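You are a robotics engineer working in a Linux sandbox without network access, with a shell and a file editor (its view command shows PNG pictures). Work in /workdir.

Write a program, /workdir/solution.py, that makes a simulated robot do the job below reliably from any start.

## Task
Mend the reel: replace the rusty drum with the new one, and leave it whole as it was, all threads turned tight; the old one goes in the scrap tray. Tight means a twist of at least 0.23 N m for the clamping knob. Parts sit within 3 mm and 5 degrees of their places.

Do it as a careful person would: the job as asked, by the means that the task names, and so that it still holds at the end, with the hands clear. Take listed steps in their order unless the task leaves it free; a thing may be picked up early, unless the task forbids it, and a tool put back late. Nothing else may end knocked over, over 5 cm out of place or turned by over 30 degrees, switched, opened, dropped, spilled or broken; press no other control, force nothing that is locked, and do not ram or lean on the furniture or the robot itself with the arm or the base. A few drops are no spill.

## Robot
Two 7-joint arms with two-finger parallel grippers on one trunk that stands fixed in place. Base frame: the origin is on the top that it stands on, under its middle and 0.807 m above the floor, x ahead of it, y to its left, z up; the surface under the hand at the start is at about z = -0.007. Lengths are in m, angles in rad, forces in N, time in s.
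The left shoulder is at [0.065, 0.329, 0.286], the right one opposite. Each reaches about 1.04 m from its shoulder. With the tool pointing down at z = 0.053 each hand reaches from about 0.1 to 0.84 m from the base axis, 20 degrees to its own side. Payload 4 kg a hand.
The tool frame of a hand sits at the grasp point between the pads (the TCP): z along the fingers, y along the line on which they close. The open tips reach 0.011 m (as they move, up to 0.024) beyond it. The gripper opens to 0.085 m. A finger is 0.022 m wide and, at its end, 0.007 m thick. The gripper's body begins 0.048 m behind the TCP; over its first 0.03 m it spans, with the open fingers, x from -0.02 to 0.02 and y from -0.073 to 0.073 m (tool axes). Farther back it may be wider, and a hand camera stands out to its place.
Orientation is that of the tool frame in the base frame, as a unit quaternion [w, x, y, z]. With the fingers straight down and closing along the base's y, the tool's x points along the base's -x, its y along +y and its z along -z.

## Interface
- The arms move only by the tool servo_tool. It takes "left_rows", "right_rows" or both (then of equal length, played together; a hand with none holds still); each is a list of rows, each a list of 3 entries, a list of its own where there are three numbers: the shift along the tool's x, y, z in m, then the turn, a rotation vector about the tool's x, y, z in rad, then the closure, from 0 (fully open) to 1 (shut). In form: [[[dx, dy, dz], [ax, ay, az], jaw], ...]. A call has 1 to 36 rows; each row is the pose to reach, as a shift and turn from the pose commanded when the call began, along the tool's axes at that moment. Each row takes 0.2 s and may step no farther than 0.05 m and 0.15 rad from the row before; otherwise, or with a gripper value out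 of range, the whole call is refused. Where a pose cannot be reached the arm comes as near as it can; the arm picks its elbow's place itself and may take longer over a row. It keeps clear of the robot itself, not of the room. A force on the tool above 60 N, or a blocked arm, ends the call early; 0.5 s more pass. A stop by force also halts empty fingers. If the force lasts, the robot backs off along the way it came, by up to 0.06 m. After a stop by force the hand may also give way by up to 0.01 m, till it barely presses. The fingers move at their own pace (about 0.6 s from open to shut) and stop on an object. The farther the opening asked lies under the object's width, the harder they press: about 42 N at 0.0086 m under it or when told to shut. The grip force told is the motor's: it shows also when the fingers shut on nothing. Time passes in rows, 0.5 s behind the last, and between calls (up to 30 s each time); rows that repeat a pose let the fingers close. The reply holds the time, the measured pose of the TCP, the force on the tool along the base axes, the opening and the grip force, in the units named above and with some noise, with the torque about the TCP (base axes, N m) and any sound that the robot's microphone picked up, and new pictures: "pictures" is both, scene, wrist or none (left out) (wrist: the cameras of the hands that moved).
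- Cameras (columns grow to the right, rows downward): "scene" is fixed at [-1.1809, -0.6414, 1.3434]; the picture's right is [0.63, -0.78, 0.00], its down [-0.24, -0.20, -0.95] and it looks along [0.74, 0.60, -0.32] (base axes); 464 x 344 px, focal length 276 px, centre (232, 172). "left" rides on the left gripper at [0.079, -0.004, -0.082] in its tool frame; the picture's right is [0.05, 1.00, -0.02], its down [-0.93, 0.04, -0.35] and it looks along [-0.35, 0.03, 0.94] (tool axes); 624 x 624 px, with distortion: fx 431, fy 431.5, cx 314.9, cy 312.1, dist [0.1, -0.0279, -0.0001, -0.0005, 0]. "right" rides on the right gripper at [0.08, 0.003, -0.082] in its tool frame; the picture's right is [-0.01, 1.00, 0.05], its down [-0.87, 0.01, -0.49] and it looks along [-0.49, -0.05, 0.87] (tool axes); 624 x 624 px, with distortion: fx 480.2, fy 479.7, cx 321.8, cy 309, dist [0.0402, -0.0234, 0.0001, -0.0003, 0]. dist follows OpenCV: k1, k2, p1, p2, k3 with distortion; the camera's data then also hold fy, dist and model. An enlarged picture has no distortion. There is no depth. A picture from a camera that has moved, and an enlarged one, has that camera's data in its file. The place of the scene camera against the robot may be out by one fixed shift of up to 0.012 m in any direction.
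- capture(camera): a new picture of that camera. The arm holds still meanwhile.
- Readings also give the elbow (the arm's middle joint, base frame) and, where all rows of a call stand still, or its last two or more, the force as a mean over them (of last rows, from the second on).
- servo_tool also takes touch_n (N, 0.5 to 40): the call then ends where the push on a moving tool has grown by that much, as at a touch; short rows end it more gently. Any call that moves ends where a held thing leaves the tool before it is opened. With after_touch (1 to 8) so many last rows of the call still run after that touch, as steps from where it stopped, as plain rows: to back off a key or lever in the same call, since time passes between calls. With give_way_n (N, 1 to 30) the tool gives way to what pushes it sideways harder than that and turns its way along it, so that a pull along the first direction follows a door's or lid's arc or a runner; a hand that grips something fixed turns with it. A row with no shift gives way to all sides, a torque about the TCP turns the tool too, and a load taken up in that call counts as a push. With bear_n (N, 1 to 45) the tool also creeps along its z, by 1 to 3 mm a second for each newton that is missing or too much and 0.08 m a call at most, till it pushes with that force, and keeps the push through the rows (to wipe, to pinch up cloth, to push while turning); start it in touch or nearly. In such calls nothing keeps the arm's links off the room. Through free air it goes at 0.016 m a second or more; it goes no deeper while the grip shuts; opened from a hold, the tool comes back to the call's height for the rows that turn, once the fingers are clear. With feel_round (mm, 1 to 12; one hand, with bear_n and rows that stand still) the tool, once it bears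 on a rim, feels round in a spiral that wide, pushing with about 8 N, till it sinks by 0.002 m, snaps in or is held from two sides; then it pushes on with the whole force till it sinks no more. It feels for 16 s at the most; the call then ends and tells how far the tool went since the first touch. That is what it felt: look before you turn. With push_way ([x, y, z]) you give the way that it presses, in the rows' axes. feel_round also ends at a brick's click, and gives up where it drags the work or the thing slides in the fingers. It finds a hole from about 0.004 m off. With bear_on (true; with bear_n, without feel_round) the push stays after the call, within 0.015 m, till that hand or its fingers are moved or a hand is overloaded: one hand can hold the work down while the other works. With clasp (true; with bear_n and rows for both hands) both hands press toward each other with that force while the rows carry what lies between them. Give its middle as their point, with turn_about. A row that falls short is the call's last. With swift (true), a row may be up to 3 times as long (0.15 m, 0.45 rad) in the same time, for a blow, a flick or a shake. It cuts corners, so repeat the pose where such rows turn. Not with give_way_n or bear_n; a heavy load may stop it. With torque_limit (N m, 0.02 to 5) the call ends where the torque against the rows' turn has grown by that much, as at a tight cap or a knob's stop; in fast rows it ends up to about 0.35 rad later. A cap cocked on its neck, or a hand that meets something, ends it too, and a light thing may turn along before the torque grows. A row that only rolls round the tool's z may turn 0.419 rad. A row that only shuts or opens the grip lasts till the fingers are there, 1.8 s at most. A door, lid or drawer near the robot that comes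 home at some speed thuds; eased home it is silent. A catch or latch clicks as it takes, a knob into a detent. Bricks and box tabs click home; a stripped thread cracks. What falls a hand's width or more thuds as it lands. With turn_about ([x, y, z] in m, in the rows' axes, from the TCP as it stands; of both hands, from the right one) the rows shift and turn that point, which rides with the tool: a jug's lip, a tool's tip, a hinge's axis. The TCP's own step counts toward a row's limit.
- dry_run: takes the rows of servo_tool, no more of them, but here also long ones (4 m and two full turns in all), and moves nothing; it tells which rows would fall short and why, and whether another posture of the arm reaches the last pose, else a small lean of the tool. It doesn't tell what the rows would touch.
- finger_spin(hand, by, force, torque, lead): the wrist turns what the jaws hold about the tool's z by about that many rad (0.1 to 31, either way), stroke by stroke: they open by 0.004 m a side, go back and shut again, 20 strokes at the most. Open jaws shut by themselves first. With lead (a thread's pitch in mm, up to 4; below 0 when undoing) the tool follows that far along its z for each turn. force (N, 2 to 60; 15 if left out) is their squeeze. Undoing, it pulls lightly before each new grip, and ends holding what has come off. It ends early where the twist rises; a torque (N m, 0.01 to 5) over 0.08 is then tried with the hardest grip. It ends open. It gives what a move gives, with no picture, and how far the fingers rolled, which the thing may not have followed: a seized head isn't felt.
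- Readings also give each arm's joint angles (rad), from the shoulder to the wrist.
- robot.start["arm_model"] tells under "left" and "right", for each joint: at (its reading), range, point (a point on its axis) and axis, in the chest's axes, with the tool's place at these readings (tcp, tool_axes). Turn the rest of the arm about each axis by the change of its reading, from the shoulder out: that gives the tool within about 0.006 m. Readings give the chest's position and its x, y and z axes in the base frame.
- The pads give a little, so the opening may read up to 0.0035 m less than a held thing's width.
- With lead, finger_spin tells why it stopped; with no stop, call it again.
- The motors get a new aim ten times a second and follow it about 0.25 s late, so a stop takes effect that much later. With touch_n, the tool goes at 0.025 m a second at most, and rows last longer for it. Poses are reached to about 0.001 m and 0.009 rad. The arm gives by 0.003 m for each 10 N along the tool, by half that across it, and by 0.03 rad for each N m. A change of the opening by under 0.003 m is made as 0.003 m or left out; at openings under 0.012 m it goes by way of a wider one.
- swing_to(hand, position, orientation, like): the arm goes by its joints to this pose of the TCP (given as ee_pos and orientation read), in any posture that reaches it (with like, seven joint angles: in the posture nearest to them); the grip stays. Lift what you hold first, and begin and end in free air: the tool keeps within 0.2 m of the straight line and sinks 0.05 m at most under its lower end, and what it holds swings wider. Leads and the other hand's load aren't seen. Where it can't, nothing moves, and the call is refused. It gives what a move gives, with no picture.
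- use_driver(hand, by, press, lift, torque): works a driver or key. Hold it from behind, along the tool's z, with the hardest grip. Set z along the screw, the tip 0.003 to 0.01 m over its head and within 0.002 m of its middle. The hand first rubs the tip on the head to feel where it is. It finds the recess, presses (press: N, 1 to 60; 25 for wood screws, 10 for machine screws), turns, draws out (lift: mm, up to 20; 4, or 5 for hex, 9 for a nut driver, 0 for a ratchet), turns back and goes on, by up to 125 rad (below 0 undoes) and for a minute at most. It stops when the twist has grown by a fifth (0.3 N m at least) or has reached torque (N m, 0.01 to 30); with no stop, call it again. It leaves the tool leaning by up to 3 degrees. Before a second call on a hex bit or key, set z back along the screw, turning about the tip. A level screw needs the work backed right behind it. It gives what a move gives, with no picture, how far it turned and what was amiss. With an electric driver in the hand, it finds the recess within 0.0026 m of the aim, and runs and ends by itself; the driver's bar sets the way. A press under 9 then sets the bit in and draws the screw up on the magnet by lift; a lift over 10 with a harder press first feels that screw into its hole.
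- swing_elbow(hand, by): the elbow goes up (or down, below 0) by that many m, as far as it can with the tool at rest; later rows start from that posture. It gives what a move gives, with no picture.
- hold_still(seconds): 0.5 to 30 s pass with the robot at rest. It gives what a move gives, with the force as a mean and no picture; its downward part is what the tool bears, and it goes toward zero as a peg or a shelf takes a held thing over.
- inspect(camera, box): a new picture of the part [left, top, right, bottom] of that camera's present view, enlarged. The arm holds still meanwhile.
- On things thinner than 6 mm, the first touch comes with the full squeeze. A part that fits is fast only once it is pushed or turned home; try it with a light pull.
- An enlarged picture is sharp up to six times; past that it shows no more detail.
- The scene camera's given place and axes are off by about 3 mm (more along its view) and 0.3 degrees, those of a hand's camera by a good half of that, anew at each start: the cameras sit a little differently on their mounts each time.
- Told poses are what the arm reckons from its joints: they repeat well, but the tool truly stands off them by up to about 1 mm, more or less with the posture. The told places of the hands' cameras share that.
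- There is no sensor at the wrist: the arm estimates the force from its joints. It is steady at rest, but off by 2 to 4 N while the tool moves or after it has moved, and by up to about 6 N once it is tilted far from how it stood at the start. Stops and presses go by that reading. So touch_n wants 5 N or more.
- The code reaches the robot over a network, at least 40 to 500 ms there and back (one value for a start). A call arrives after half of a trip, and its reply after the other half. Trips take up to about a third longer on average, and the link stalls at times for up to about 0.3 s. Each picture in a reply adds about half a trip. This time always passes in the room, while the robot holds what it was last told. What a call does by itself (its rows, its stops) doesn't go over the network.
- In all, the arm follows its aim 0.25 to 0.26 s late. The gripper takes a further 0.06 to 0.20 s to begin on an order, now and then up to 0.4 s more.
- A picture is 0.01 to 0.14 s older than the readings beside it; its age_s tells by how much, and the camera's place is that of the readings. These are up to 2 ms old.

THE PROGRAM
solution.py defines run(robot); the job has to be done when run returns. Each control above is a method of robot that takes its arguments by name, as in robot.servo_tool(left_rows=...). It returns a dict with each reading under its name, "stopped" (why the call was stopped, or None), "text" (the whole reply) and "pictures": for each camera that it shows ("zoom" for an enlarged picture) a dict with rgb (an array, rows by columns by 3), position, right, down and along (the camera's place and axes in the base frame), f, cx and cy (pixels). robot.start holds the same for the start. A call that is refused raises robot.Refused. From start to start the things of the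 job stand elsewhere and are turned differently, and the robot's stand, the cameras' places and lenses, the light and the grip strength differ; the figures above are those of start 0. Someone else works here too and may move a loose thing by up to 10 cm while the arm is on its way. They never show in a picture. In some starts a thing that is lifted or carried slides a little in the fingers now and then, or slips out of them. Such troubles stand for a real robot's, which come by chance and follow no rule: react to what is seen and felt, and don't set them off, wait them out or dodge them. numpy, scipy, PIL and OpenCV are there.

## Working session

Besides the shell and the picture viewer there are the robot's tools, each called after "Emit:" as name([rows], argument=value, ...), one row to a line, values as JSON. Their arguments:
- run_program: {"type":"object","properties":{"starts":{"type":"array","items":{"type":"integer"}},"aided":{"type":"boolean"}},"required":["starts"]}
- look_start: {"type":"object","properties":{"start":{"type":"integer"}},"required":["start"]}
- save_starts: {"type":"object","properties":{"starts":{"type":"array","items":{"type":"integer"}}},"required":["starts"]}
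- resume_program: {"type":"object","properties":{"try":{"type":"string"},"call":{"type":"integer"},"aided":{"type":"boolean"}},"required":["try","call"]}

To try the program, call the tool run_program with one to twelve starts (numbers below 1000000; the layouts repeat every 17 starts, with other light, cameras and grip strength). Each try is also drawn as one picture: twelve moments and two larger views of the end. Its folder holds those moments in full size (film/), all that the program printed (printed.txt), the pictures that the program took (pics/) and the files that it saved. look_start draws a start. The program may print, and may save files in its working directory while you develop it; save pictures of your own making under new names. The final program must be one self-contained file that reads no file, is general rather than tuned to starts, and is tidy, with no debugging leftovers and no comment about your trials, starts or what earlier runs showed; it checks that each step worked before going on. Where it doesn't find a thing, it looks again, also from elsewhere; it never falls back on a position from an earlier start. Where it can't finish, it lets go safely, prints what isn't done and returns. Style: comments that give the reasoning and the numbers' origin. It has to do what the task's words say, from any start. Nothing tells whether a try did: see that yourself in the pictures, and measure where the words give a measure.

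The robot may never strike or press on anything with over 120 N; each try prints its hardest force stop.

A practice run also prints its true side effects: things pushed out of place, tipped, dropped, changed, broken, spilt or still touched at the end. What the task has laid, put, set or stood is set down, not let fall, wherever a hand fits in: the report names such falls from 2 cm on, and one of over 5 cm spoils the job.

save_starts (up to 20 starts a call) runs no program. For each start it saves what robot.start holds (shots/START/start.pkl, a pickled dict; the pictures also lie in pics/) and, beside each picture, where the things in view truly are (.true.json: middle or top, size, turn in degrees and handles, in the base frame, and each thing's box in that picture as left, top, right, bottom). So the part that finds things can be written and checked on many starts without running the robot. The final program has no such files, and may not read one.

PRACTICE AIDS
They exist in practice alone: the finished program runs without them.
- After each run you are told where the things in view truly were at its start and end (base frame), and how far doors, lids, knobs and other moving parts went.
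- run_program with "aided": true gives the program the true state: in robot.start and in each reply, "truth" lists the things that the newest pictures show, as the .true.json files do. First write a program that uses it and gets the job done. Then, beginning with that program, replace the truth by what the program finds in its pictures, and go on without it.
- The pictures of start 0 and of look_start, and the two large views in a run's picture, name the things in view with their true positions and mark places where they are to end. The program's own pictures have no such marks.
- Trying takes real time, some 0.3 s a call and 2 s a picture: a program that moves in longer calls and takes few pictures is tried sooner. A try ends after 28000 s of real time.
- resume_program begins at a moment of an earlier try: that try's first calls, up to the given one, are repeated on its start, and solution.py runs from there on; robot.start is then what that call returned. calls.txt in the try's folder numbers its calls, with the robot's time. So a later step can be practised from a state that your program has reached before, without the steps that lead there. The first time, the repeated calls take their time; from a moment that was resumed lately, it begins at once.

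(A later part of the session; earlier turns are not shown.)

```bash
cd /workdir/dev; cat src/c_shapes.py src/d_view.py
```

```text
# ---------------------------------------------------------------- shapes

def ring(radius, x=0.0, y=0.0, sides=None):
    """A regular outline whose sides touch the circle, the first one square to x."""
    sides = sides or int(np.clip(radius / 0.0003, 16, 72))
    angles = (np.arange(sides) + 0.5) * 2 * np.pi / sides
    return [x, y] + radius / np.cos(np.pi / sides) * np.stack([np.cos(angles), np.sin(angles)], 1)


def oblong(length, width, x=0.0, y=0.0):
    return [x, y] + np.array([[1, 1], [-1, 1], [-1, -1], [1, -1]]) * [length / 2, width / 2]


class Shape:
    """Upright convex solids (outline, bottom, top) and marks (outline, height) on their faces."""

    def __init__(self, solids, marks=(), spacing=0.002):
        self.solids, self.marks, self.faces = solids, marks, []
        edges = []

        def edge(start, end, *sides):
            count = max(1, round(np.linalg.norm(end - start) / spacing))
            along = (end - start) / np.linalg.norm(end - start)
            edges.extend([start + (end - start) * (i + 0.5) / count, along, *(sides or (UP, -UP))]
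                         for i in range(count))

        for outline, bottom, top in solids:
            sides = np.roll(outline, -1, 0) - outline
            normals = np.c_[sides[:, 1], -sides[:, 0], 0 * sides[:, 0]] / np.hypot(*sides.T)[:, None]
            self.faces.append((np.r_[normals, [UP, -UP]], np.r_[(normals[:, :2] * outline).sum(1), top, -bottom]))
            for i, corner in enumerate(outline):
                edge(np.r_[corner, bottom], np.r_[corner, top], normals[i - 1], normals[i])
        rims = [(outline, height) for outline, *heights in solids for height in heights]
        for outline, height in rims + list(marks):
            for start, end in zip(outline, np.roll(outline, -1, 0)):
                edge(np.r_[start, height], np.r_[end, height])
        self.points, self.tangents, self.one_side, self.other_side = np.array(edges).transpose(1, 0, 2)

    def outlined(self, eye):
        """Which edge points draw a line: all rims, but upright edges only on the silhouette."""
        rays = eye - self.points
        return (rays * self.one_side).sum(1) * (rays * self.other_side).sum(1) < 0

    def hides(self, points, eye):
        """Which points have a solid between them and the eye, by clipping the rays face by face."""
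        hidden = np.zeros(len(points), bool)
        for normals, offsets in self.faces:
            room = offsets - 0.0001 - points @ normals.T
            rate = (eye - points) @ normals.T + 1e-12
            enter = np.where(rate < 0, room / rate, 0).max(1)
            hidden |= np.maximum(enter, 0) < np.where(rate > 0, room / rate, 1).min(1)
        return hidden

    def distance(self, points, overhang=False):
        """About how far each point is from the solids; unless overhang, they reach to the ground."""
        last = None if overhang else -1
        return np.min([(points @ normals[:last].T - offsets[:last]).max(1) for normals, offsets in self.faces], 0)


class Body:
    """A shape with its pose and size; pos is the middle of its underside."""

    def __init__(self, shape, pos, rot, scale=1.0):
        self.shape, self.pos, self.rot, self.scale = shape, np.array(pos, float), rot, scale
        self.match, self.evidence, self.mount_change = 0.0, 0.0, np.zeros(6)

    @property
    def yaw(self):
        return bearing(self.rot[:, 0])

    @property
    def tilt(self):
        return np.arccos(np.clip(self.rot[2, 2], -1, 1))

    def world(self, points):
        return self.pos + self.scale * np.asarray(points) @ self.rot.T

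    def local(self, points):
        return (points - self.pos) @ self.rot / self.scale

    def carried(self, before, after):
        """This body where it ends if it rides along with another."""
        spin = after.rot @ before.rot.T
        return Body(self.shape, after.pos + spin @ (self.pos - before.pos), spin @ self.rot, self.scale)

    def changed(self, change):
        """This body shifted, turned and grown by seven numbers."""
        return Body(self.shape, self.pos + change[:3], turn(change[3:6]) @ self.rot, self.scale + change[6])


def joined(base, *others):
    """Upright bodies as one, in the axes of the first."""
    def placed(body, outline, *heights):
        points = base.local(body.world(np.c_[outline, np.zeros(len(outline))]))
        return points[:, :2], *(points[:, 2].mean() + heights)

    return Body(Shape([placed(body, *solid) for body in (base, *others) for solid in body.shape.solids],
                      [placed(body, *mark) for body in (base, *others) for mark in body.shape.marks]),
                base.pos, base.rot, base.scale)


@functools.lru_cache(None)
def hand_shape(opening):
    """The gripper in tool axes: pads, the links behind them, the housing, and last the camera."""
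    tip, half = tip_reach(opening), opening / 2
    solids = []
    for side in (1, -1):
        solids += [(oblong(0.023, 0.009, y=side * (half + 0.004)), tip - 0.02, tip),
                   (oblong(0.023, 0.016, y=side * (half + 0.0075)), tip - 0.042, tip - 0.02),
                   (oblong(0.038, 0.03, y=side * (half + 0.015)), -0.08, tip - 0.042)]
    solids += [(oblong(0.04, min(0.13, 0.095 + opening)), -0.1, tip - 0.062), (oblong(0.022, 0.126), -0.1, tip - 0.078),
               (oblong(0.076, 0.086), -0.2, -0.07), (oblong(0.07, 0.05, x=0.07), -0.125, -0.072)]
    return Shape(solids, spacing=0.012)


# The parts, measured by fitting these models to close pictures of a reel with a 162 mm frame.
# All parts of a reel are larger or smaller by one factor, which is measured on the spot.
BASE_TOP, POST_TOP, AXLE_TOP, POST_X = 0.0035, 0.0518, 0.0694, 0.06125
KNOB_TOP, BOARD_TOP = 0.0172, 0.0075
FRAME = Shape(
    [(oblong(0.162, 0.0983), 0, BASE_TOP), (ring(0.00375), BASE_TOP, 0.0677)]
    + [(oblong(0.007, 0.0456, x), BASE_TOP, POST_TOP) for x in (-POST_X, POST_X)]
    + [(ring(0.0029, x), POST_TOP, 0.0547) for x in (-POST_X, POST_X)],
    [(ring(0.0028), AXLE_TOP)] + [(ring(0.0027, x, y), BASE_TOP) for x, y in oblong(0.1473, 0.0805)])
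DRUM = Shape([(ring(0.0258), 0, 0.0155)], [(ring(0.0226), 0.0155), (ring(0.0043), 0.0155)])
SPOOL = Shape([(ring(0.045), 0.0191, 0.021), (ring(0.042), 0.0019, 0.0191), (ring(0.045), 0, 0.0019),
               (ring(0.0143), 0.021, 0.0325)], [(ring(0.0043), 0.0325)])
PLATE = Shape([(oblong(0.141, 0.0472), 0, 0.003)],
              [(ring(0.0047), 0.003), (ring(0.0036, -POST_X), 0.003), (ring(0.0036, POST_X), 0.003)])
KNOB = Shape([(ring(0.015, sides=8), 0.0057, 0.0172), (ring(0.008), 0, 0.0057)], [(ring(0.0041), 0.0172)], 0.001)
BOARD = Shape([(oblong(0.238, 0.2), 0, 0.0075)], spacing=0.004)
TRAY = Shape([(oblong(0.15, 0.13), 0, 0.003)] + [(oblong(0.006, 0.13, x=x), 0, 0.03) for x in (-0.072, 0.072)]
             + [(oblong(0.15, 0.006, y=y), 0, 0.03) for y in (-0.062, 0.062)], spacing=1)


# ---------------------------------------------------------------- seeing

# Relative changes of red, green and blue as brightness and two tints. The tints count more:
# shadows and glare change the brightness, but only another material changes the tint much.
TINTS = np.array([[1 / 3, 1 / 3, 1 / 3], [1.2, -1.2, 0], [0.7, 0.7, -1.4]], np.float32).T


class View:
    """The picture that an arm's last reply holds, with the hand as it then stood."""

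    def __init__(self, arm):
        self.arm = arm
        self.picture = arm.reply["pictures"][arm.hand]
        self.hand = Body(Shape(hand_shape(arm.width).solids[:-1], spacing=1), arm.pos, arm.rot)
        self.rgb = cv2.GaussianBlur(np.asarray(self.picture["rgb"], np.float32), (0, 0), 0.7)

    def camera(self, change=0):
        """The camera's place and axes, corrected for how it truly sits on its mount."""
        error = self.arm.mount_error + change
        axes = np.array([self.picture[name] for name in ("right", "down", "along")]).T
        return self.picture["position"] + self.hand.rot @ error[:3], turn(self.hand.rot @ error[3:]) @ axes

    def project(self, points, change=0):
        eye, axes = self.camera(change)
        seen = (points - eye) @ axes
        x, y = np.clip(seen[:, :2] / np.maximum(seen[:, 2:], 1e-6), -1, 1).T
        k1, k2, p1, p2, k3 = self.picture.get("dist", np.zeros(5))
        square = x * x + y * y
        stretch = 1 + square * (k1 + square * (k2 + square * k3)) + 2 * (p1 * y + p2 * x)
        focal = self.picture["f"]
        return np.stack([(x * stretch + p2 * square) * focal + self.picture["cx"],
                         (y * stretch + p1 * square) * self.picture.get("fy", focal) + self.picture["cy"]], 1)

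    def shows(self, points, bodies=()):
        """Which points lie in the picture and behind neither the hand nor one of these bodies."""
        pixels, eye = self.project(points), self.camera()[0]
        shown = ((pixels > 3) & (pixels < np.array(self.rgb.shape[1::-1]) - 4)).all(1)
        for body in (self.hand, *bodies):
            shown[shown] = ~body.shape.hides(body.local(points[shown]), body.local(eye))
        return shown

    def sample(self, pixels):
        return cv2.remap(self.rgb, pixels.astype(np.float32), None, cv2.INTER_CUBIC,
                         borderMode=cv2.BORDER_REPLICATE)

    def edges_near(self, body, others, reach, change=0):
        """Search the picture across each of the body's edge points in view, by reach pixels.

        Gives the points, the edges' normals in the picture, and at each half pixel of the search
        how clear an edge is there (0 to 1) and how far off it lies exactly.
        """
        shape = body.shape
        drawn = shape.outlined(body.local(self.camera()[0]))
        drawn[drawn] = self.shows(body.world(shape.points[drawn]), (body, *others))
        points = shape.points[drawn]
        pixels = self.project(body.world(points), change)
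        steps = np.arange(-reach - 1, reach + 1.1, 0.5)
        if not drawn.any():
            return points, pixels, *np.zeros((2, 0, len(steps) - 4))
        along = self.project(body.world(points + 1e-4 * shape.tangents[drawn]), change) - pixels
        along /= np.linalg.norm(along, axis=1, keepdims=True) + 1e-12
        normals = along[:, ::-1] * [1, -1]
        across = pixels[:, None] + steps[:, None] * normals[:, None]
        lines = [self.sample(across + aside * along[:, None]) for aside in (-1.5, 0, 1.5)]
        profile = sum(lines) / 3
        light = profile.mean(1, keepdims=True) + 25
        strength = np.linalg.norm((profile[:, 2:] - profile[:, :-2]) / light @ TINTS, axis=2)
        # An edge that crosses the model's at a slant is some other edge.
        strength -= np.linalg.norm((lines[2] - lines[0])[:, 1:-1] / light @ TINTS, axis=2) / 3
        before, here, after = strength[:, :-2], strength[:, 1:-1], strength[:, 2:]
        # Wood grain and camera grain stay under about 3 % a pixel.
        clear = np.where((here >= before) & (here > after) & (here > 0), here ** 2 / (here ** 2 + 0.04 ** 2), 0)
        bend = np.minimum(before - 2 * here + after, -1e-6)
        return points, normals, clear, steps[2:-2] + np.clip(0.25 * (before - after) / bend, -0.25, 0.25)

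    def from_above(self, grid, height, bodies=()):
        """The picture laid onto a level grid, as brightness and tints, and which cells it shows."""
        points = (grid + height * UP).reshape(-1, 3)
        colours = np.maximum(self.sample(self.project(points).reshape(*grid.shape[:2], 2)), 0)
        return np.log(colours + 8) @ TINTS, self.shows(points, bodies).reshape(grid.shape[:2])

    def tint_of(self, body, points, others=()):
        """Brightness and tints, less the bench's, of those of the body's points that are in view."""
        places = body.world(points)
        colours = np.maximum(self.sample(self.project(places)[None])[0], 0)
        return (np.log(colours + 8) @ TINTS - self.arm.bench_tint)[self.shows(places, (body, *others))]


def fit(body, views, doubt, others=(), reaches=(20, 8, 3)):
    """Lay the body's edges on the pictures' edges.

    doubt says how far off each may be: shift (3), turn (3), size, and the shift (3) and turn (3)
    of the camera on its mount; what is zero or left out stays. The new body's match is the share
    of its edges in view that the pictures bear out, its evidence their number in a picture.
    """
    doubt = np.r_[doubt, np.zeros(13 - len(doubt))]
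    free = np.diag(doubt)[doubt > 0]
    state = np.zeros(len(free))
    dice = np.random.default_rng(0)
    for reach in reaches:
        change = state @ free
        found = [view.edges_near(body.changed(change), others, reach, change[7:]) for view in views]
        clear, offsets = (np.concatenate([edges[i] for edges in found]) for i in (2, 3))
        if len(clear) < 20:
            return body.changed(np.zeros(7))

        def across(change):
            moved = body.changed(change)
            return np.concatenate([(view.project(moved.world(points), change[7:]) * normals).sum(1)
                                   for view, (points, normals, _, _) in zip(views, found)])

        slope = (np.stack([across(change + 0.001 * way) for way in free], 1) - across(change)[:, None]) / 0.001
        each = np.arange(len(clear))
        # First a vote among many poses, as shadows and the drum's spiral would trap a plain descent.
        cells = np.arange(clear.shape[1])
        width = 1 + reach / 12
        votes = (clear[:, None] * np.exp(-((cells[:, None] - cells) / (2 * width)) ** 2)).max(2)
        votes[:, [0, -1]] = 0
        spread = np.minimum(1, 0.4 * reach / np.sqrt((slope ** 2).mean(0) + 1e-9))
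        step = np.zeros(len(free))
        for share in (1, 0.6, 0.3):
            tries = step + np.r_[[0 * step], share * spread * dice.normal(size=(50 * reach, len(free)))]
            at = np.clip(np.rint(2 * (tries @ slope.T + reach)).astype(int), 0, cells[-1])
            step = tries[(votes[each, at].sum(1) - ((state + tries) ** 2).sum(1)).argmax()]
        # Then least squares. Neighbouring points err alike, so each counts as 1.5 pixels unsure.
        for _ in range(5):
            misses = (slope @ step)[:, None] - offsets
            weights = clear / (1 + (misses / width) ** 2) ** 2 / 1.5 ** 2
            best = each, weights.argmax(1)
            step = step - np.linalg.solve(slope.T @ (weights[best][:, None] * slope) + np.eye(len(free)),
                                          slope.T @ (weights[best] * misses[best]) + state + step)
        state += step
    fitted = body.changed(state @ free)
    # Edges of both directions have to agree, or an oblong that has slid lengthwise would still pass.
    agree, ways = clear[best] * np.exp(-(misses[best] / 1.5) ** 2), slope[:, :2]
    fitted.match = np.sqrt(abs(np.linalg.det(agree * ways.T @ ways) / (np.linalg.det(ways.T @ ways) + 1e-9)))
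    fitted.evidence, fitted.mount_change = agree.sum() / len(views), (state @ free)[7:]
    return fitted


CELL = 0.002


def level_grid(low, high):
    """Points CELL apart at height 0, from the corner low to the corner high; x runs down the rows."""
    x, y = np.mgrid[low[0]:high[0]:CELL, low[1]:high[1]:CELL]
    return np.dstack([x, y, 0 * x])


def edge_field(views, grid, height, bodies=()):
    """The edges on a level grid, as the mean over the views.

    A gradient squared as a complex number keeps the edge's direction but not which side is lighter.
    """
    total, count = 0, 0
    for view in views:
        tints, shown = view.from_above(grid, height, bodies)
        shown = cv2.erode(shown.astype(np.uint8), np.ones((5, 5)))
        gradient = cv2.Sobel(tints, -1, 0, 1, scale=0.125) + 1j * cv2.Sobel(tints, -1, 1, 0, scale=0.125)
        squared = (gradient ** 2).sum(2)
        total, count = total + shown * squared / (np.abs(squared) + 0.04 ** 2), count + shown
    return total / np.maximum(count, 1)


def tint_field(views, grid, height, test, bodies=()):
    """From 1 where all views see a tint that passes the test to -1 where none does; 0 if unseen."""
    total, count = 0, 0
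    for view in views:
        tints, shown = view.from_above(grid, height, bodies)
        passed = test(cv2.blur(tints, (3, 3)) - view.arm.bench_tint)
        total, count = total + shown * np.where(passed, 1, -1), count + shown
    return total / np.maximum(count, 1)


def not_wood(tints):
    return np.hypot(tints[..., 1], tints[..., 2]) > 0.2


def red(tints):
    return tints[..., 1] > 0.45


def best_places(field, grid, points, weights, yaws, count=1):
    """Slide and turn weighted points over a field; gives (score, place, yaw) of the best fits."""
    half = int(np.linalg.norm(points, axis=1).max() / CELL) + 2
    planes = [cv2.GaussianBlur(part.astype(np.float32), (0, 0), 1) for part in (field.real, field.imag)]
    scores = []
    for yaw in yaws:
        cells = np.rint(points @ turn(yaw * UP).T / CELL).astype(int) + half
        stencil = np.zeros((2 * half + 1,) * 2, np.complex64)
        np.add.at(stencil, (cells[:, 0], cells[:, 1]), weights * np.exp(2j * yaw * np.iscomplexobj(field)))
        scores.append(sum(cv2.filter2D(plane, -1, part / len(points), borderType=cv2.BORDER_CONSTANT)
                          for plane, part in zip(planes, (stencil.real, stencil.imag))))
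    best, best_yaw = np.max(scores, 0), np.argmax(scores, 0)
    places = []
    for _ in range(count):
        cell = np.unravel_index(best.argmax(), best.shape)
        places.append((best[cell], grid[cell], yaws[best_yaw[cell]]))
        best[np.linalg.norm(grid - grid[cell], axis=2) < 0.02] = -np.inf
    return places


def candidates(shape, views, grid, height, scale, doubt, others=()):
    """Fits of a shape, from the places where the top of its first solid lies best on edges."""
    outline, _, top = shape.solids[0]
    rim = Shape([], [(outline * scale, 0)], spacing=CELL / 2)
    field = edge_field(views, grid, height + top * scale, others)
    yaws = np.radians(np.arange(0, 180, 2.5)) if len(outline) == 4 else [0.0]
    for _, place, yaw in best_places(field, grid, rim.points, -np.exp(2j * bearing(rim.tangents.T)), yaws, 4):
        guess = Body(shape, place + height * UP, turn(yaw * UP), scale)
        # The two cameras disagree by some pixels, so only the one that sees more of it counts.
        shares = {view: view.shows(guess.world(shape.points[::5]), others).mean() for view in views}
        arm = max(views, key=lambda one: sum(shares[view] for view in views if view.arm is one.arm)).arm
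        own = [view for view in views if view.arm is arm and shares[view] > 0.3]
        yield fit(guess, own, doubt, others, (16, 10, 4)) if own else guess


def best_match(bodies):
    return max(bodies, key=lambda body: body.match)
```

```bash
cd /workdir/dev; cat src/e_bench.py
```

```text
# ---------------------------------------------------------------- what stands where

# How a part is gripped: across what width, with the fingertips how high over its foot, best and at
# most, and from how many sides; and how high its foot is on the frame.
Kind = collections.namedtuple("Kind", "shape width tips highest sides seat")
ROUND = 24
# The knob's foot is at most about this high on the frame where it rests on the start of its thread.
THREAD_START = 0.063
PARTS = {"knob": Kind(KNOB, 0.03, 0.004, 0.01, 8, 0.0548),
         "plate": Kind(PLATE, 0.0472, -0.007, 0.0015, 2, 0.052),
         "spool": Kind(SPOOL, 0.0286, 0.0228, 0.026, ROUND, 0.019),
         "rusty drum": Kind(DRUM, 0.0516, 0.0025, 0.007, ROUND, BASE_TOP),
         "new drum": Kind(DRUM, 0.0516, 0.0025, 0.007, ROUND, BASE_TOP)}
# The open jaws are this much wider than the part that they come for.
JAW_ROOM = 0.014
# Heights over the bench: of the empty hand, whose camera then sees all of the reel, and of the
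# foot of a carried part, which then clears the axle.
HOVER, CARRY = 0.13, 0.087
# Right fits bear out half of the edges or more, chance fits on clutter about a third at most.
SEEN = 0.42
# The arms' feet and the mast between them, and the wall shelves, which an elbow can reach.
FEET = Shape([(ring(0.055, 0.06, y, 12), -0.1, 0.35) for y in (-0.33, 0.33)]
             + [(ring(0.065, sides=12), -0.1, 1.0)], spacing=1)
SHELVES = Shape([(oblong(0.4, 2, 0.575), 0.52, 1.2)], spacing=1)


class Bench:
    """What is known of the things on the bench, how to find them, and where a hand has room."""

    def __init__(self, robot):
        self.arms = [Arm(robot, "left"), Arm(robot, "right")]
        self.things = {}
        self.top, self.scale = -0.005, 1.0
        self.grid = level_grid((0.06, -0.7), (0.56, 0.72))
        self.taken = np.zeros(self.grid.shape[:2], bool)

    def bodies(self, *but):
        return [body for name, body in self.things.items() if name not in but]

    def screens(self, *but):
        """The things that can hide a part; the tray is hollow and the riser is out of the way."""
        return self.bodies("tray", "riser", *but)

    def at_height(self, pos, height):
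        return np.r_[pos[:2], self.top + height]

    def seat(self, name, height=None):
        """A part as it sits on the frame."""
        frame, kind = self.things["frame"], PARTS[name]
        return Body(kind.shape, frame.world((height or kind.seat) * UP), frame.rot, self.scale)

    def on_axle(self, name):
        x, y, z = self.things["frame"].local(self.things[name].pos)
        return np.hypot(x, y) < 0.003 and z < AXLE_TOP - 0.002

    def stack(self):
        return [name for name in PARTS if name in self.things and self.on_axle(name)]

    def reel(self):
        return joined(*(self.things[name] for name in ["frame", *self.stack()]))

    def note(self, name, body):
        """Remember where a thing is; the frame takes along what is on its axle."""
        for part in self.stack() if name == "frame" else ():
            self.things[part] = self.things[part].carried(self.things[name], body)
        self.things[name] = body

    # ---- finding

    def read_survey(self, views):
        """Find everything in pictures from high up; tell whether all of it was there."""
        strip = (self.grid[..., 0] < 0.36) & (np.abs(self.grid[..., 1]) < 0.55)
        for arm in self.arms:
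            seen = [view.from_above(self.grid, self.top) for view in views if view.arm is arm]
            arm.bench_tint = np.median(np.concatenate([tints[shown & strip] for tints, shown in seen]), 0)
        self.things = {"frame": Body(FRAME, np.zeros(3), np.eye(3), self.scale)}
        self.things.update({name: self.seat(name) for name in ("rusty drum", "spool", "plate", "knob")})
        reel = best_match(body for scale in (0.95, 0.98, 1.01, 1.04, 1.07) for body in candidates(
            self.reel().shape, views, self.grid, self.top, scale, [0.003, 0.003, 0.005, 0, 0, 0.03, 0.02]))
        if reel.match < SEEN:
            return False
        self.set_frame(reel)
        foreign = tint_field(views, self.grid, self.top, not_wood) >= 0
        self.taken = cv2.morphologyEx(foreign.astype(np.uint8), cv2.MORPH_OPEN, np.ones((5, 5))) > 0
        self.find_riser(views)
        return self.find_tray(views) and self.search("new drum", views) and self.find_board(views)

    def set_frame(self, frame):
        """Take a closer measurement of the frame, and with it of the bench's height and the parts' size."""
        stack, growth = self.stack(), frame.scale / self.scale
        self.top, self.scale = frame.pos[2], frame.scale
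        self.note("frame", Body(FRAME, frame.pos, frame.rot, frame.scale))
        for name, body in self.things.items():
            if name in stack:
                body.pos, body.scale = frame.pos + growth * (body.pos - frame.pos), self.scale
            elif name == "new drum":
                body.pos, body.rot, body.scale = self.at_height(body.pos, BOARD_TOP), np.eye(3), self.scale
            elif name not in PARTS:
                body.pos[2] = self.top

    def find_riser(self, views):
        """The row of tall things at the back, by the foot of the leaflet: paper behind wood.

        The leaflet is 0.42 m wide and stands 0.135 m up, 0.035 m behind its riser's front.
        """
        patch = level_grid((-0.025, -0.21), (0.026, 0.21)).reshape(-1, 3)
        back = level_grid((0.33, -0.55), (0.64, 0.55))
        paper = tint_field(views, back, self.top + 0.135, lambda tints: not_wood(tints) & (tints[..., 0] > -0.3))
        _, place, yaw = best_places(paper, back, patch, np.sign(patch[:, 0]), np.radians(range(-20, 21, 2)))[0]
        steps = Shape([(oblong(0.4, 2, 0.165), 0, 0.137), (oblong(0.4, 2, 0.2), 0, 0.2),
                       (oblong(0.4, 2, 0.24), 0, 0.4)], spacing=1)
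        self.things["riser"] = Body(steps, self.at_height(place, 0), turn(yaw * UP))

    def find_tray(self, views):
        patch = level_grid((-0.075, -0.065), (0.076, 0.066)).reshape(-1, 3)
        field = tint_field(views, self.grid, self.top + 0.02, red, self.screens())
        score, place, yaw = best_places(field, self.grid, patch, 1, np.radians(range(0, 180, 6)))[0]
        if score > 0.55:
            self.things["tray"] = Body(TRAY, self.at_height(place, 0), turn(yaw * UP))
        return score > 0.55

    def find_board(self, views):
        drum = self.things["new drum"].pos
        board = best_match(candidates(BOARD, views, level_grid(drum - 0.3, drum + 0.3), self.top, self.scale,
                                      [0.003, 0.003, 0.003, 0, 0, 0.02, 0.01]))
        self.things["board"] = board
        return board.match > SEEN

    def is_it(self, name, body, views):
        """Whether a fit is the thing. Of the drums, only the new one has a rim bluer than the bench."""
        if body.match < SEEN or body.shape not in (DRUM, KNOB):
            return body.match >= SEEN
        radius, height = (0.0242, 0.0155) if body.shape is DRUM else (0.01, 0.0172)
        skin = np.c_[ring(radius, sides=24), np.full(24, height)]
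        tints = np.concatenate([view.tint_of(body, skin, self.screens(name)) for view in views])
        if not len(tints):
            return False
        light, _, yellow = np.median(tints, 0)
        return light < -0.25 if body.shape is KNOB else (yellow < -0.45) == (name == "new drum")

    def refit(self, name, views, slack=0.003):
        """Fit a thing near where it is thought to be, and note it if it is there.

        One picture tells height and tilt less well than the rest, so these change only where
        that clearly fits better.
        """
        if name == "tray":
            return self.find_tray(views)
        body, others = self.things[name], self.screens(name)
        spin = 0 if body.shape in (DRUM, SPOOL) else 0.05
        yaws = (-0.3, -0.15, 0, 0.15, 0.3) if body.shape is KNOB else (0,)
        shift = [slack, slack, 0]
        if name in self.stack():
            shift = [0.0002, 0.0002, 0.002] if name == "knob" else [0.0007, 0.0007, 0.0005]
        found = best_match(fit(body.changed(np.r_[0, 0, 0, yaw * UP, 0]), views, shift + [0, 0, spin], others)
                           for yaw in yaws)
        if body.shape is not FRAME:
            loose = best_match(fit(start, views, [slack, slack, slack, 0.06, 0.06, spin], others, reaches)
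                               for start, reaches in ((body, (30, 16, 8, 3)), (found, (8, 5, 3))))
            if loose.match > found.match + 0.06:
                found = loose
        # Over the frame, which is of the same steel, the plate's edges are faint.
        there = found.match > (0.75 * SEEN if name == "plate" else SEEN)
        if there:
            self.note(name, found)
        return there

    def search(self, name, views):
        """Look all over the pictures for a thing, lying on the bench or on something."""
        if name == "tray":
            return self.find_tray(views)
        loose, riders = name in PARTS, () if name in PARTS else self.stack()
        shape = PARTS[name].shape if loose else self.reel().shape
        others, last = self.screens(name, *riders), self.things.get(name)
        doubt = [0.004, 0.004, 0.006 * loose, 0.08 * loose, 0.08 * loose, 0 if shape in (DRUM, SPOOL) else 0.1]
        found = [body for height in ((0.004, 0.025, 0.05) if loose else (0,))
                 for body in candidates(shape, views, self.grid, self.top + height, self.scale, doubt, others)]
        if loose:
            # A part that slips over the axle falls back onto it.
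            found += [fit(self.seat(name, height), views, [0.0007, 0.0007, *doubt[2:]], others)
                      for height in (None, THREAD_START)]
        found = [body for body in found if self.is_it(name, body, views)]
        if found:
            # A fit that lies mostly hidden can agree well by chance.
            body = max(found, key=lambda body: body.match ** 2 * body.evidence)
            if last and abs(wrap(body.yaw - last.yaw)) > np.pi / 2:
                body.rot = body.rot @ turn(np.pi * UP)
            body.shape = shape if loose else FRAME
            self.note(name, body)
        return bool(found)

    # ---- room for the hands

    def ease(self, arm, pos, rot, opening, but=()):
        """How easy a pose is: under 0 it is out of reach or hits something, at 1 there is room to spare."""
        ease = min(1, arm.reach(pos, rot))
        if ease < 0:
            return ease
        hand, links = arm.cloud(pos, rot, opening)
        # Only the fingers have to come close to things; the rest keeps 5 mm more away.
        spare = np.where((hand - pos) @ rot[:, 2] < -0.025, 0.005, 0)
        gaps = [(hand[:, 2] - self.top + 0.01 - 4 * spare).min(), FEET.distance(hand).min() - 0.012,
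                FEET.distance(links[:18]).min() - LINK_RADIUS - 0.012,
                (SHELVES.distance(links, overhang=True).min() - LINK_RADIUS) / 3]
        for body in self.bodies(*but):
            gaps += [(body.shape.distance(body.local(hand)) - spare).min(),
                     body.shape.distance(body.local(links)).min() - LINK_RADIUS]
        return min(ease, min(gaps) / 0.008)

    def open_for(self, name):
        return PARTS[name].width * self.scale + JAW_ROOM

    def grip_pose(self, name, body, heading, tilt):
        """The tool's pose for a grip on a part; heading and tilt count in the part's own axes."""
        kind = PARTS[name]
        rot = body.rot @ facing(heading, tilt)
        # The pads meet the part's axis 6 mm from their ends; tilted, their lower corners dip.
        middle = body.world((kind.tips + 0.006 + 0.011 * abs(np.sin(tilt))) * UP)
        return middle - (tip_reach(kind.width * self.scale) - 0.006) * rot[:, 2], rot

    def grip_ease(self, arm, name, pos, rot):
        """The ease of a grip, and of the place above it that the hand comes from."""
        opening, but = self.open_for(name), (name, "board")
        # The fingertips end just over whatever the part lies on, so they are tried a little higher.
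        ease = self.ease(arm, pos + 0.005 * UP, rot, opening, but)
        if ease < 0:
            return ease
        return min(ease, arm.reach(pos, rot), self.ease(arm, self.at_height(pos, HOVER), rot, opening, but))

    def grips(self, arm, name, body, tilt):
        """(ease, heading) of the grips on a part with this tilt, the best first; less roll breaks ties."""
        rated = []
        for heading in np.arange(PARTS[name].sides) * 2 * np.pi / PARTS[name].sides:
            pose = self.grip_pose(name, body, heading, tilt)
            ease = self.grip_ease(arm, name, *pose)
            rated.append((ease * (1 - 0.02 * abs(arm.posture(*pose)[0][6])), heading))
        return sorted(rated, reverse=True)

    def free_spot(self, name, users):
        """(ease, body): where a part can stand on the bare bench for each (arm, tilt) of users."""
        cells = (self.grid + self.top * UP).reshape(-1, 3)
        room = cv2.distanceTransform((~self.taken).astype(np.uint8), cv2.DIST_L2, 5) * CELL
        for body in [Body(FEET, np.zeros(3), np.eye(3)), *self.bodies(name)]:
            room = np.minimum(room, body.shape.distance(body.local(cells)).reshape(room.shape))
        # The knob is to carry the plate, which is hard to pick off a bare top, so it needs the plate's room.
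        long = name == "plate" or name == "knob" and self.on_axle("plate") and self.on_axle("rusty drum")
        circles = [(-0.05, 0.034), (0, 0.04), (0.05, 0.034)] if long else [(0, 0.048 if name == "spool" else 0.04)]
        spots = self.grid[::4, ::4].reshape(-1, 3)
        # Best is near the reel, but out of the way of a hand on it, and away from the robot's feet.
        merit = (np.minimum(spots[:, 0] - 0.14, 0) / 0.1
                 - abs(np.linalg.norm(spots - self.things["frame"].pos, axis=1) - 0.15) / 0.6)
        for arm, tilt in users:
            out = np.linalg.norm((spots - arm.shoulder)[:, :2], axis=1)
            inside = np.minimum(out - 0.25, 0.71 - out) + HAND * abs(np.sin(tilt)) / 2
            merit += np.where(inside > 0, np.minimum(inside / 0.06, 0.5), -np.inf)
        yaws = np.radians(np.arange(0, 180, 15)) if long else [0.0]
        margins = np.array([np.min([self.cell_of(room, spots + along * level(yaw)) - radius
                                    for along, radius in circles], 0) for yaw in yaws])
        merits = np.where(margins > 0.002, merit + np.minimum(margins / 0.025, 1), -np.inf)
        best = (-1, None)
        for _ in range(25):
            way, spot = np.unravel_index(merits.argmax(), merits.shape)
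            if merits[way, spot] == -np.inf or best[0] > 0.5:
                break
            merits[:, np.linalg.norm(spots - spots[spot], axis=1) < 0.02] = -np.inf
            body = Body(PARTS[name].shape, self.at_height(spots[spot], 0), turn(yaws[way] * UP), self.scale)
            eases = [self.grips(arm, name, body, tilt)[0][0] for arm, tilt in users]
            if long and name == "knob":
                eases.append(self.grips(users[0][0], "plate", body.changed(np.r_[0.017 * UP, 0, 0, 0, 0]), 0)[0][0])
            if min(eases) > best[0]:
                best = (min(eases), body)
        return best

    def cell_of(self, field, places):
        cells = np.rint((places - self.grid[0, 0])[:, :2] / CELL).astype(int)
        return field[tuple(np.clip(cells, 0, np.array(field.shape) - 1).T)]
```

```bash
cd /workdir/dev; cat src/f_handle.py
```

```text
# ---------------------------------------------------------------- moving parts

# Near its own shoulder and far from it an arm reaches the bench only with the hand tilted.
TILTS = (0, 0.2, -0.2, 0.35, -0.35, 0.5, -0.5)
# A part's foot is lined up just over the axle's end, and again over the posts' pins and the step
# under the thread, where the play is down to half a millimetre.
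STEPS = (AXLE_TOP + 0.003, 0.0565)
Grip = collections.namedtuple("Grip", "ease name arm heading tilt")


class Handler(Bench):
    """Looks for things, picks parts up and puts them down."""

    def __init__(self, robot):
        super().__init__(robot)
        self.worker = self.grip = self.hand = None
        self.views, self.blocked = [], []
        self.changes = {arm: itertools.cycle((0, 0.2, -0.2)) for arm in self.arms}

    def other(self, arm):
        return self.arms[arm is self.arms[0]]

    def rise(self, arm):
        if arm.pos[2] < self.top + HOVER - 0.005:
            arm.line(self.at_height(arm.pos, HOVER), step=0.01)

    def park(self, arm):
        self.rise(arm)
        arm.fold()

    def hover(self, arm, pos, rot):
        self.park(self.other(arm))
        self.rise(arm)
        arm.travel(self.at_height(pos, HOVER), rot)

    # ---- looking

    def look_around(self, arm):
        """Pictures of this arm's half of the bench from high up, each time from somewhat other places."""
        self.park(arm)
        self.park(self.other(arm))
        views, change = [], next(self.changes[arm])
        for outward, tilt in ((-1.15, 0.3), (-0.6, 0.6), (-0.3, 0.3), (0.4, 0.3), (1.15, 0.3)):
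            arm.swing(*arm.lookout(outward + change * (abs(outward) < 1), tilt + change / 2))
            views.append(arm.look())
        return views

    def survey(self):
        for arm in self.arms:
            arm.line(np.array([LANE, arm.pos[1], 0.27]))
        for arm in self.arms:
            self.park(arm)
        for _ in range(3):
            self.views = [view for arm in self.arms for view in self.look_around(arm)]
            if self.read_survey(self.views):
                return
        raise Trouble("the reel, the new drum on its board and the scrap tray were not all found")

    def hunt(self, name, view):
        """Find a thing that is not where it was: in this view, from near by, from high up, with the other arm."""
        arm, views = view.arm, [view]
        pos, rot = self.at_height(arm.pos, HOVER), arm.rot
        if self.search(name, views):
            return
        self.rise(arm)
        for shift in ([0.08, 0, 0], [0.03, 0.08, 0], [0.03, -0.08, 0], [-0.08, 0, 0]):
            place = self.at_height(pos + rot @ shift, HOVER + 0.03)
            if self.ease(arm, place, rot, arm.opening) > 0:
                arm.line(place, rot)
                views.append(arm.look())
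        if not (self.search(name, views) or self.search(name, self.look_around(arm))
                or self.search(name, self.look_around(self.other(arm)))):
            raise Trouble(f"the {name} is not to be seen")

    def check(self, name, view):
        """Bring a thing's place up to date. If it has gone, find it; the step then starts anew."""
        if name in self.stack():
            self.check("frame", view)
        if not self.refit(name, [view]):
            self.hunt(name, view)
            raise Trouble(f"the {name} was not where it had been")

    def appoint_worker(self):
        """Choose the arm that works on the reel, where the hand has to stand upright, and true its camera."""
        axle = self.things["frame"].pos

        def merit(arm):
            rot = facing(bearing(axle - arm.shoulder))
            ease = min([arm.reach(self.at_height(axle, height), rot) for height in (0.025, HOVER)]
                       + [self.grips(arm, "plate", self.seat("plate"), 0)[0][0]])
            if arm is self.worker and ease > 0:
                return np.inf
            return ease - 0.3 * np.linalg.norm(self.things["new drum"].pos - arm.shoulder)

        arm = max(self.arms, key=merit)
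        if arm is not self.worker:
            self.calibrate(arm)
            self.worker = arm

    def calibrate(self, arm):
        """Measure the frame, and how the camera sits on the hand, from two sides and by touch.

        The holes have half a millimetre of play on the axle, a third of the camera's given error.
        """
        knob = self.things["knob"]
        rots = [knob.rot @ facing(heading) for ease, heading in self.grips(arm, "knob", self.seat("knob"), 0) if ease > 0]
        rots = min(itertools.combinations(rots, 2), key=lambda pair: np.round(pair[0][:, 0] @ pair[1][:, 0], 2))
        aside = 0.03 * level(bearing(knob.pos - arm.shoulder) + np.pi / 2)
        arm.opening, views = 0.06, []
        for rot, shift in zip(np.repeat(rots, 2, 0), (aside, -aside, -aside, aside)):
            pos = self.at_height(self.things["frame"].pos, HOVER)
            self.hover(arm, pos + shift * (self.ease(arm, pos + shift, rot, arm.opening) > 0), rot)
            views.append(arm.look())
        for reaches in ((24, 12, 6, 3), (4, 3)):
            reel = fit(self.reel(), views, [0.003, 0.003, 0.005, 0, 0, 0.02, 0.01, 0.002, 0.002, 0] + [0.003] * 3,
                       reaches=reaches)
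            if reel.match < SEEN:
                self.hunt("frame", views[-1])
                raise Trouble("the frame was not where it had been")
            arm.mount_error += reel.mount_change
            self.set_frame(reel)
            self.refit("knob", views)
        # Upright views cannot tell the camera's height on the hand; shut fingers on the knob can.
        seen = self.things["knob"].world(KNOB_TOP * UP) + tip_reach(0) * UP
        arm.opening = 0
        self.hover(arm, seen, arm.rot)
        arm.line(seen + 0.008 * UP)
        if not (arm.feel(seen - 0.012 * UP, step=0.001) and arm.feel(seen - 0.012 * UP, step=0.001)):
            raise Trouble("the knob was not felt where it was seen")
        error = arm.pos[2] - seen[2]
        arm.mount_error[2] -= error
        self.set_frame(reel.changed(np.r_[error * UP, 0, 0, 0, 0]))
        self.rise(arm)
        # The other camera needs less; its pictures of the reel from high up do for it.
        reel = fit(self.reel(), [view for view in self.views if view.arm is not arm],
                   [0.0003] * 2 + [0] * 5 + [0.002] * 3 + [0.003] * 3)
        self.other(arm).mount_error += reel.mount_change * (reel.match > SEEN)

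    # ---- picking up and putting down

    def target(self, name, goal):
        """Where a part is to lie: on the frame, in the tray or, the plate, on the knob."""
        base = self.things[goal]
        if goal == "frame":
            return self.seat(name, THREAD_START if name == "knob" else None)
        if goal == "tray":
            return Body(PARTS[name].shape, base.world(0.004 * UP), base.rot, self.scale)
        return Body(PLATE, base.world(KNOB_TOP * UP), base.rot, self.scale)

    def plan(self, name, goal):
        """The best grip for a part; one that also reaches the goal, if there is such."""
        def rated(arm, tilt):
            ease, heading = next((grip for grip in self.grips(arm, name, self.things[name], tilt)
                                  if all(abs(wrap(grip[1] - way, np.pi)) > 0.6 for way in self.blocked)), (-1, 0))
            if ease <= 0:
                return Grip(ease, name, arm, heading, tilt)
            if goal != "tray" and arm is not self.worker:
                there = -1
            else:
                there = 1 if goal == "bench" else self.grips(arm, name, self.target(name, goal), tilt)[0][0]
            ease = min(ease, there) + 2 if there > 0 else ease
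            return Grip(ease + 0.8 * (0.5 - abs(tilt)) + 0.3 * (arm is self.worker), name, arm, heading, tilt)

        best = rated(self.worker, 0)
        if best.ease < 3.3:
            best = max((rated(arm, tilt) for arm in self.arms for tilt in TILTS), key=lambda grip: grip.ease)
        if best.ease <= 0:
            self.blocked = []
            raise Trouble(f"no hand has room to grip the {name}")
        return best

    def pick(self, grip):
        name, arm, width = grip.name, grip.arm, PARTS[grip.name].width * self.scale
        arm.opening = self.open_for(name)
        self.hover(arm, *self.grip_pose(name, self.things[name], grip.heading, grip.tilt))
        self.check(name, arm.look())
        pos, rot = self.grip_pose(name, self.things[name], grip.heading, grip.tilt)
        arm.line(self.at_height(pos, HOVER), rot)
        squeeze = 0.01
        if arm.feel(pos, step=0.005) and arm.feel(pos):
            tips = self.things[name].local(arm.pos + tip_reach(arm.opening) * rot[:, 2])[2]
            if tips > PARTS[name].highest + 0.011 * abs(np.sin(grip.tilt)):
                self.blocked.append(grip.heading)
                raise Trouble(f"a finger met something beside the {name}")
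            # The tips come down as they shut. A plate that lies flat would jump out of a hard pinch.
            arm.line(arm.pos + (tip_reach(width) - tip_reach(arm.opening)) * UP)
            squeeze = 0.003 if name == "plate" else squeeze
        arm.grip(width - squeeze)
        if abs(arm.width - width) > 0.004:
            raise Trouble(f"the fingers shut to {arm.width:.3f} m, not on the {name}")
        self.grip, self.hand, self.blocked = grip, Body(None, arm.pos, arm.rot), []
        if self.on_axle(name) and not self.comes_off(arm):
            self.grip = None
            raise Trouble(f"the {name} takes the reel along")
        self.rise(arm)

    def comes_off(self, arm):
        """Lift what is gripped on the axle a little; if the whole reel hangs on it, go back down.

        A part weighs under 2 N and the reel about 14 N, under which the arm gives by 4 mm.
        """
        arm.line(arm.pos + 0.004 * UP, step=0.002)
        free = arm.force[2] > -6
        if not free:
            arm.line(arm.pos - 0.004 * UP, step=0.002)
        return free

    def watch(self, name):
        """Take a picture and see in it how the held part sits now; gives it and whether that could be seen."""
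        view = self.grip.arm.look()
        held, self.hand = self.things[name].carried(self.hand, view.hand), view.hand
        # Between flat pads a part can only slide down and swing about the line on which they close.
        for slide, swing in itertools.product((0, 0.006), (0, 0.2, -0.2)):
            moved = self.hand.changed(np.r_[-slide * UP, swing * self.hand.rot[:, 1], 0])
            self.things[name] = held.carried(self.hand, moved)
            if view.arm.width < PARTS[name].width * self.scale - 0.006:
                raise Slipped(f"the {name} is no longer between the fingers")
            if self.refit(name, [view], slack=0.002):
                return view, True
        self.things[name] = held
        return view, False

    def pose_for(self, name, target):
        """The tool's pose that brings the held part to the target."""
        hand = self.hand.carried(self.things[name], target)
        return hand.pos, hand.rot

    def put(self, goal):
        """Set the held part down at its goal or, if this grip cannot, on the bench; tell which."""
        _, name, arm, heading, tilt = self.grip
        ways = [(-1, 0)]
        if goal == "tray" or goal != "bench" and arm is self.worker:
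            ways = self.grips(arm, name, self.target(name, goal), tilt)
        place = goal if ways[0][0] > 0 else "bench"
        if place == "bench":
            then = self.worker if goal != "tray" else self.other(arm)
            ease, spot = self.free_spot(name, [(arm, tilt), (then, 0)])
            if ease <= 0:
                raise Trouble(f"there is no room on the bench for the {name}")
            ways = self.grips(arm, name, spot, tilt)
        # The plate and the spool go back the same way round as they came off.
        same = place == "frame" and name in ("plate", "spool")
        spin = heading if same and any(ease > 0 and way == heading for ease, way in ways) else ways[0][1]

        def target():
            body = spot if place == "bench" else self.target(name, place)
            return body.changed(np.r_[0, 0, 0, (spin - heading) * UP, 0])

        pos, rot = self.pose_for(name, target())
        # The plate would hide the knob under it, so the hand first stops to one side.
        aside = max((side * 0.06 * rot[:, 1] * (place == "knob") for side in (1, -1)), key=lambda shift: (
            arm.reach(self.at_height(pos + shift, HOVER), rot) > 0, -abs(pos[0] + shift[0] - LANE)))
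        self.hover(arm, pos + aside, rot)
        # A part that stops on the axle's step is tried again all round, by a little more than its play.
        for nudge in [np.zeros(3)] * 2 + [0.0007 * level(angle) for angle in range(0, 12, 2)]:
            view, seen = self.watch(name)
            if place in ("frame", "knob") and not (seen and self.things[name].tilt < 0.25):
                raise Askew(f"the {name} no longer sits square in the fingers")
            short = self.things[name].pos[2] - target().pos[2]
            if -0.006 < short < (0.0019 if place == "frame" else 0.005 if seen else 0.02):
                self.release(name)
                return place == goal
            if place != "frame" and arm.pos[2] < self.top + HOVER - 0.01:
                break
            if place != "bench":
                self.check(place, view)
            pos, rot = self.pose_for(name, target())
            self.lower(arm, pos + nudge, rot, short, [self.seat(name, step).pos[2] - target().pos[2]
                                                      for step in STEPS] if place == "frame" else [0.03])
        if place == "bench":
            self.taken |= np.linalg.norm(self.grid - spot.pos, axis=2) < 0.04
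        raise Askew(f"the {name} stopped {1000 * short:.0f} mm over its place")

    def lower(self, arm, pos, rot, height, halts):
        """Come down from this height over a pose until something is felt, lining up anew at each halt."""
        arm.line(pos + (height + 0.0015) * UP, rot)
        for halt in [halt for halt in halts if halt < height] or [height + 0.0015]:
            if arm.feel(pos + halt * UP, step=0.005):
                return
            arm.settle(pos + halt * UP, rot)
        arm.feel(pos - 0.008 * UP)

    def release(self, name):
        arm, self.grip = self.grip.arm, None
        arm.grip(self.open_for(name))
        self.rise(arm)
        self.check(name, arm.look())

    def move(self, name, goal):
        """Bring a part to its goal, by as many grips as that takes."""
        trouble = None
        for _ in range(10):
            try:
                if trouble:
                    self.recover(name, trouble)
                trouble = None
                if not self.grip:
                    self.appoint_worker()
                    self.pick(self.plan(name, goal))
                if self.put(goal):
                    return
            except Trouble as error:
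                print(f"{error}; trying again")
                trouble = error
        raise Trouble(f"the {name} could not be brought to the {goal}")

    def recover(self, name, trouble):
        """Get the hands up, and find a part that has slipped or lay down one that is held badly."""
        dropper = self.grip.arm if self.grip and isinstance(trouble, Slipped) else None
        if dropper:
            self.grip = None
        for arm in self.arms:
            if not self.grip and arm.pos[2] < self.top + HOVER + 0.05:
                arm.grip(self.open_for(name))
            self.rise(arm)
        if dropper:
            self.hunt(name, dropper.look())
        elif self.grip and isinstance(trouble, Askew):
            self.put("bench")
```

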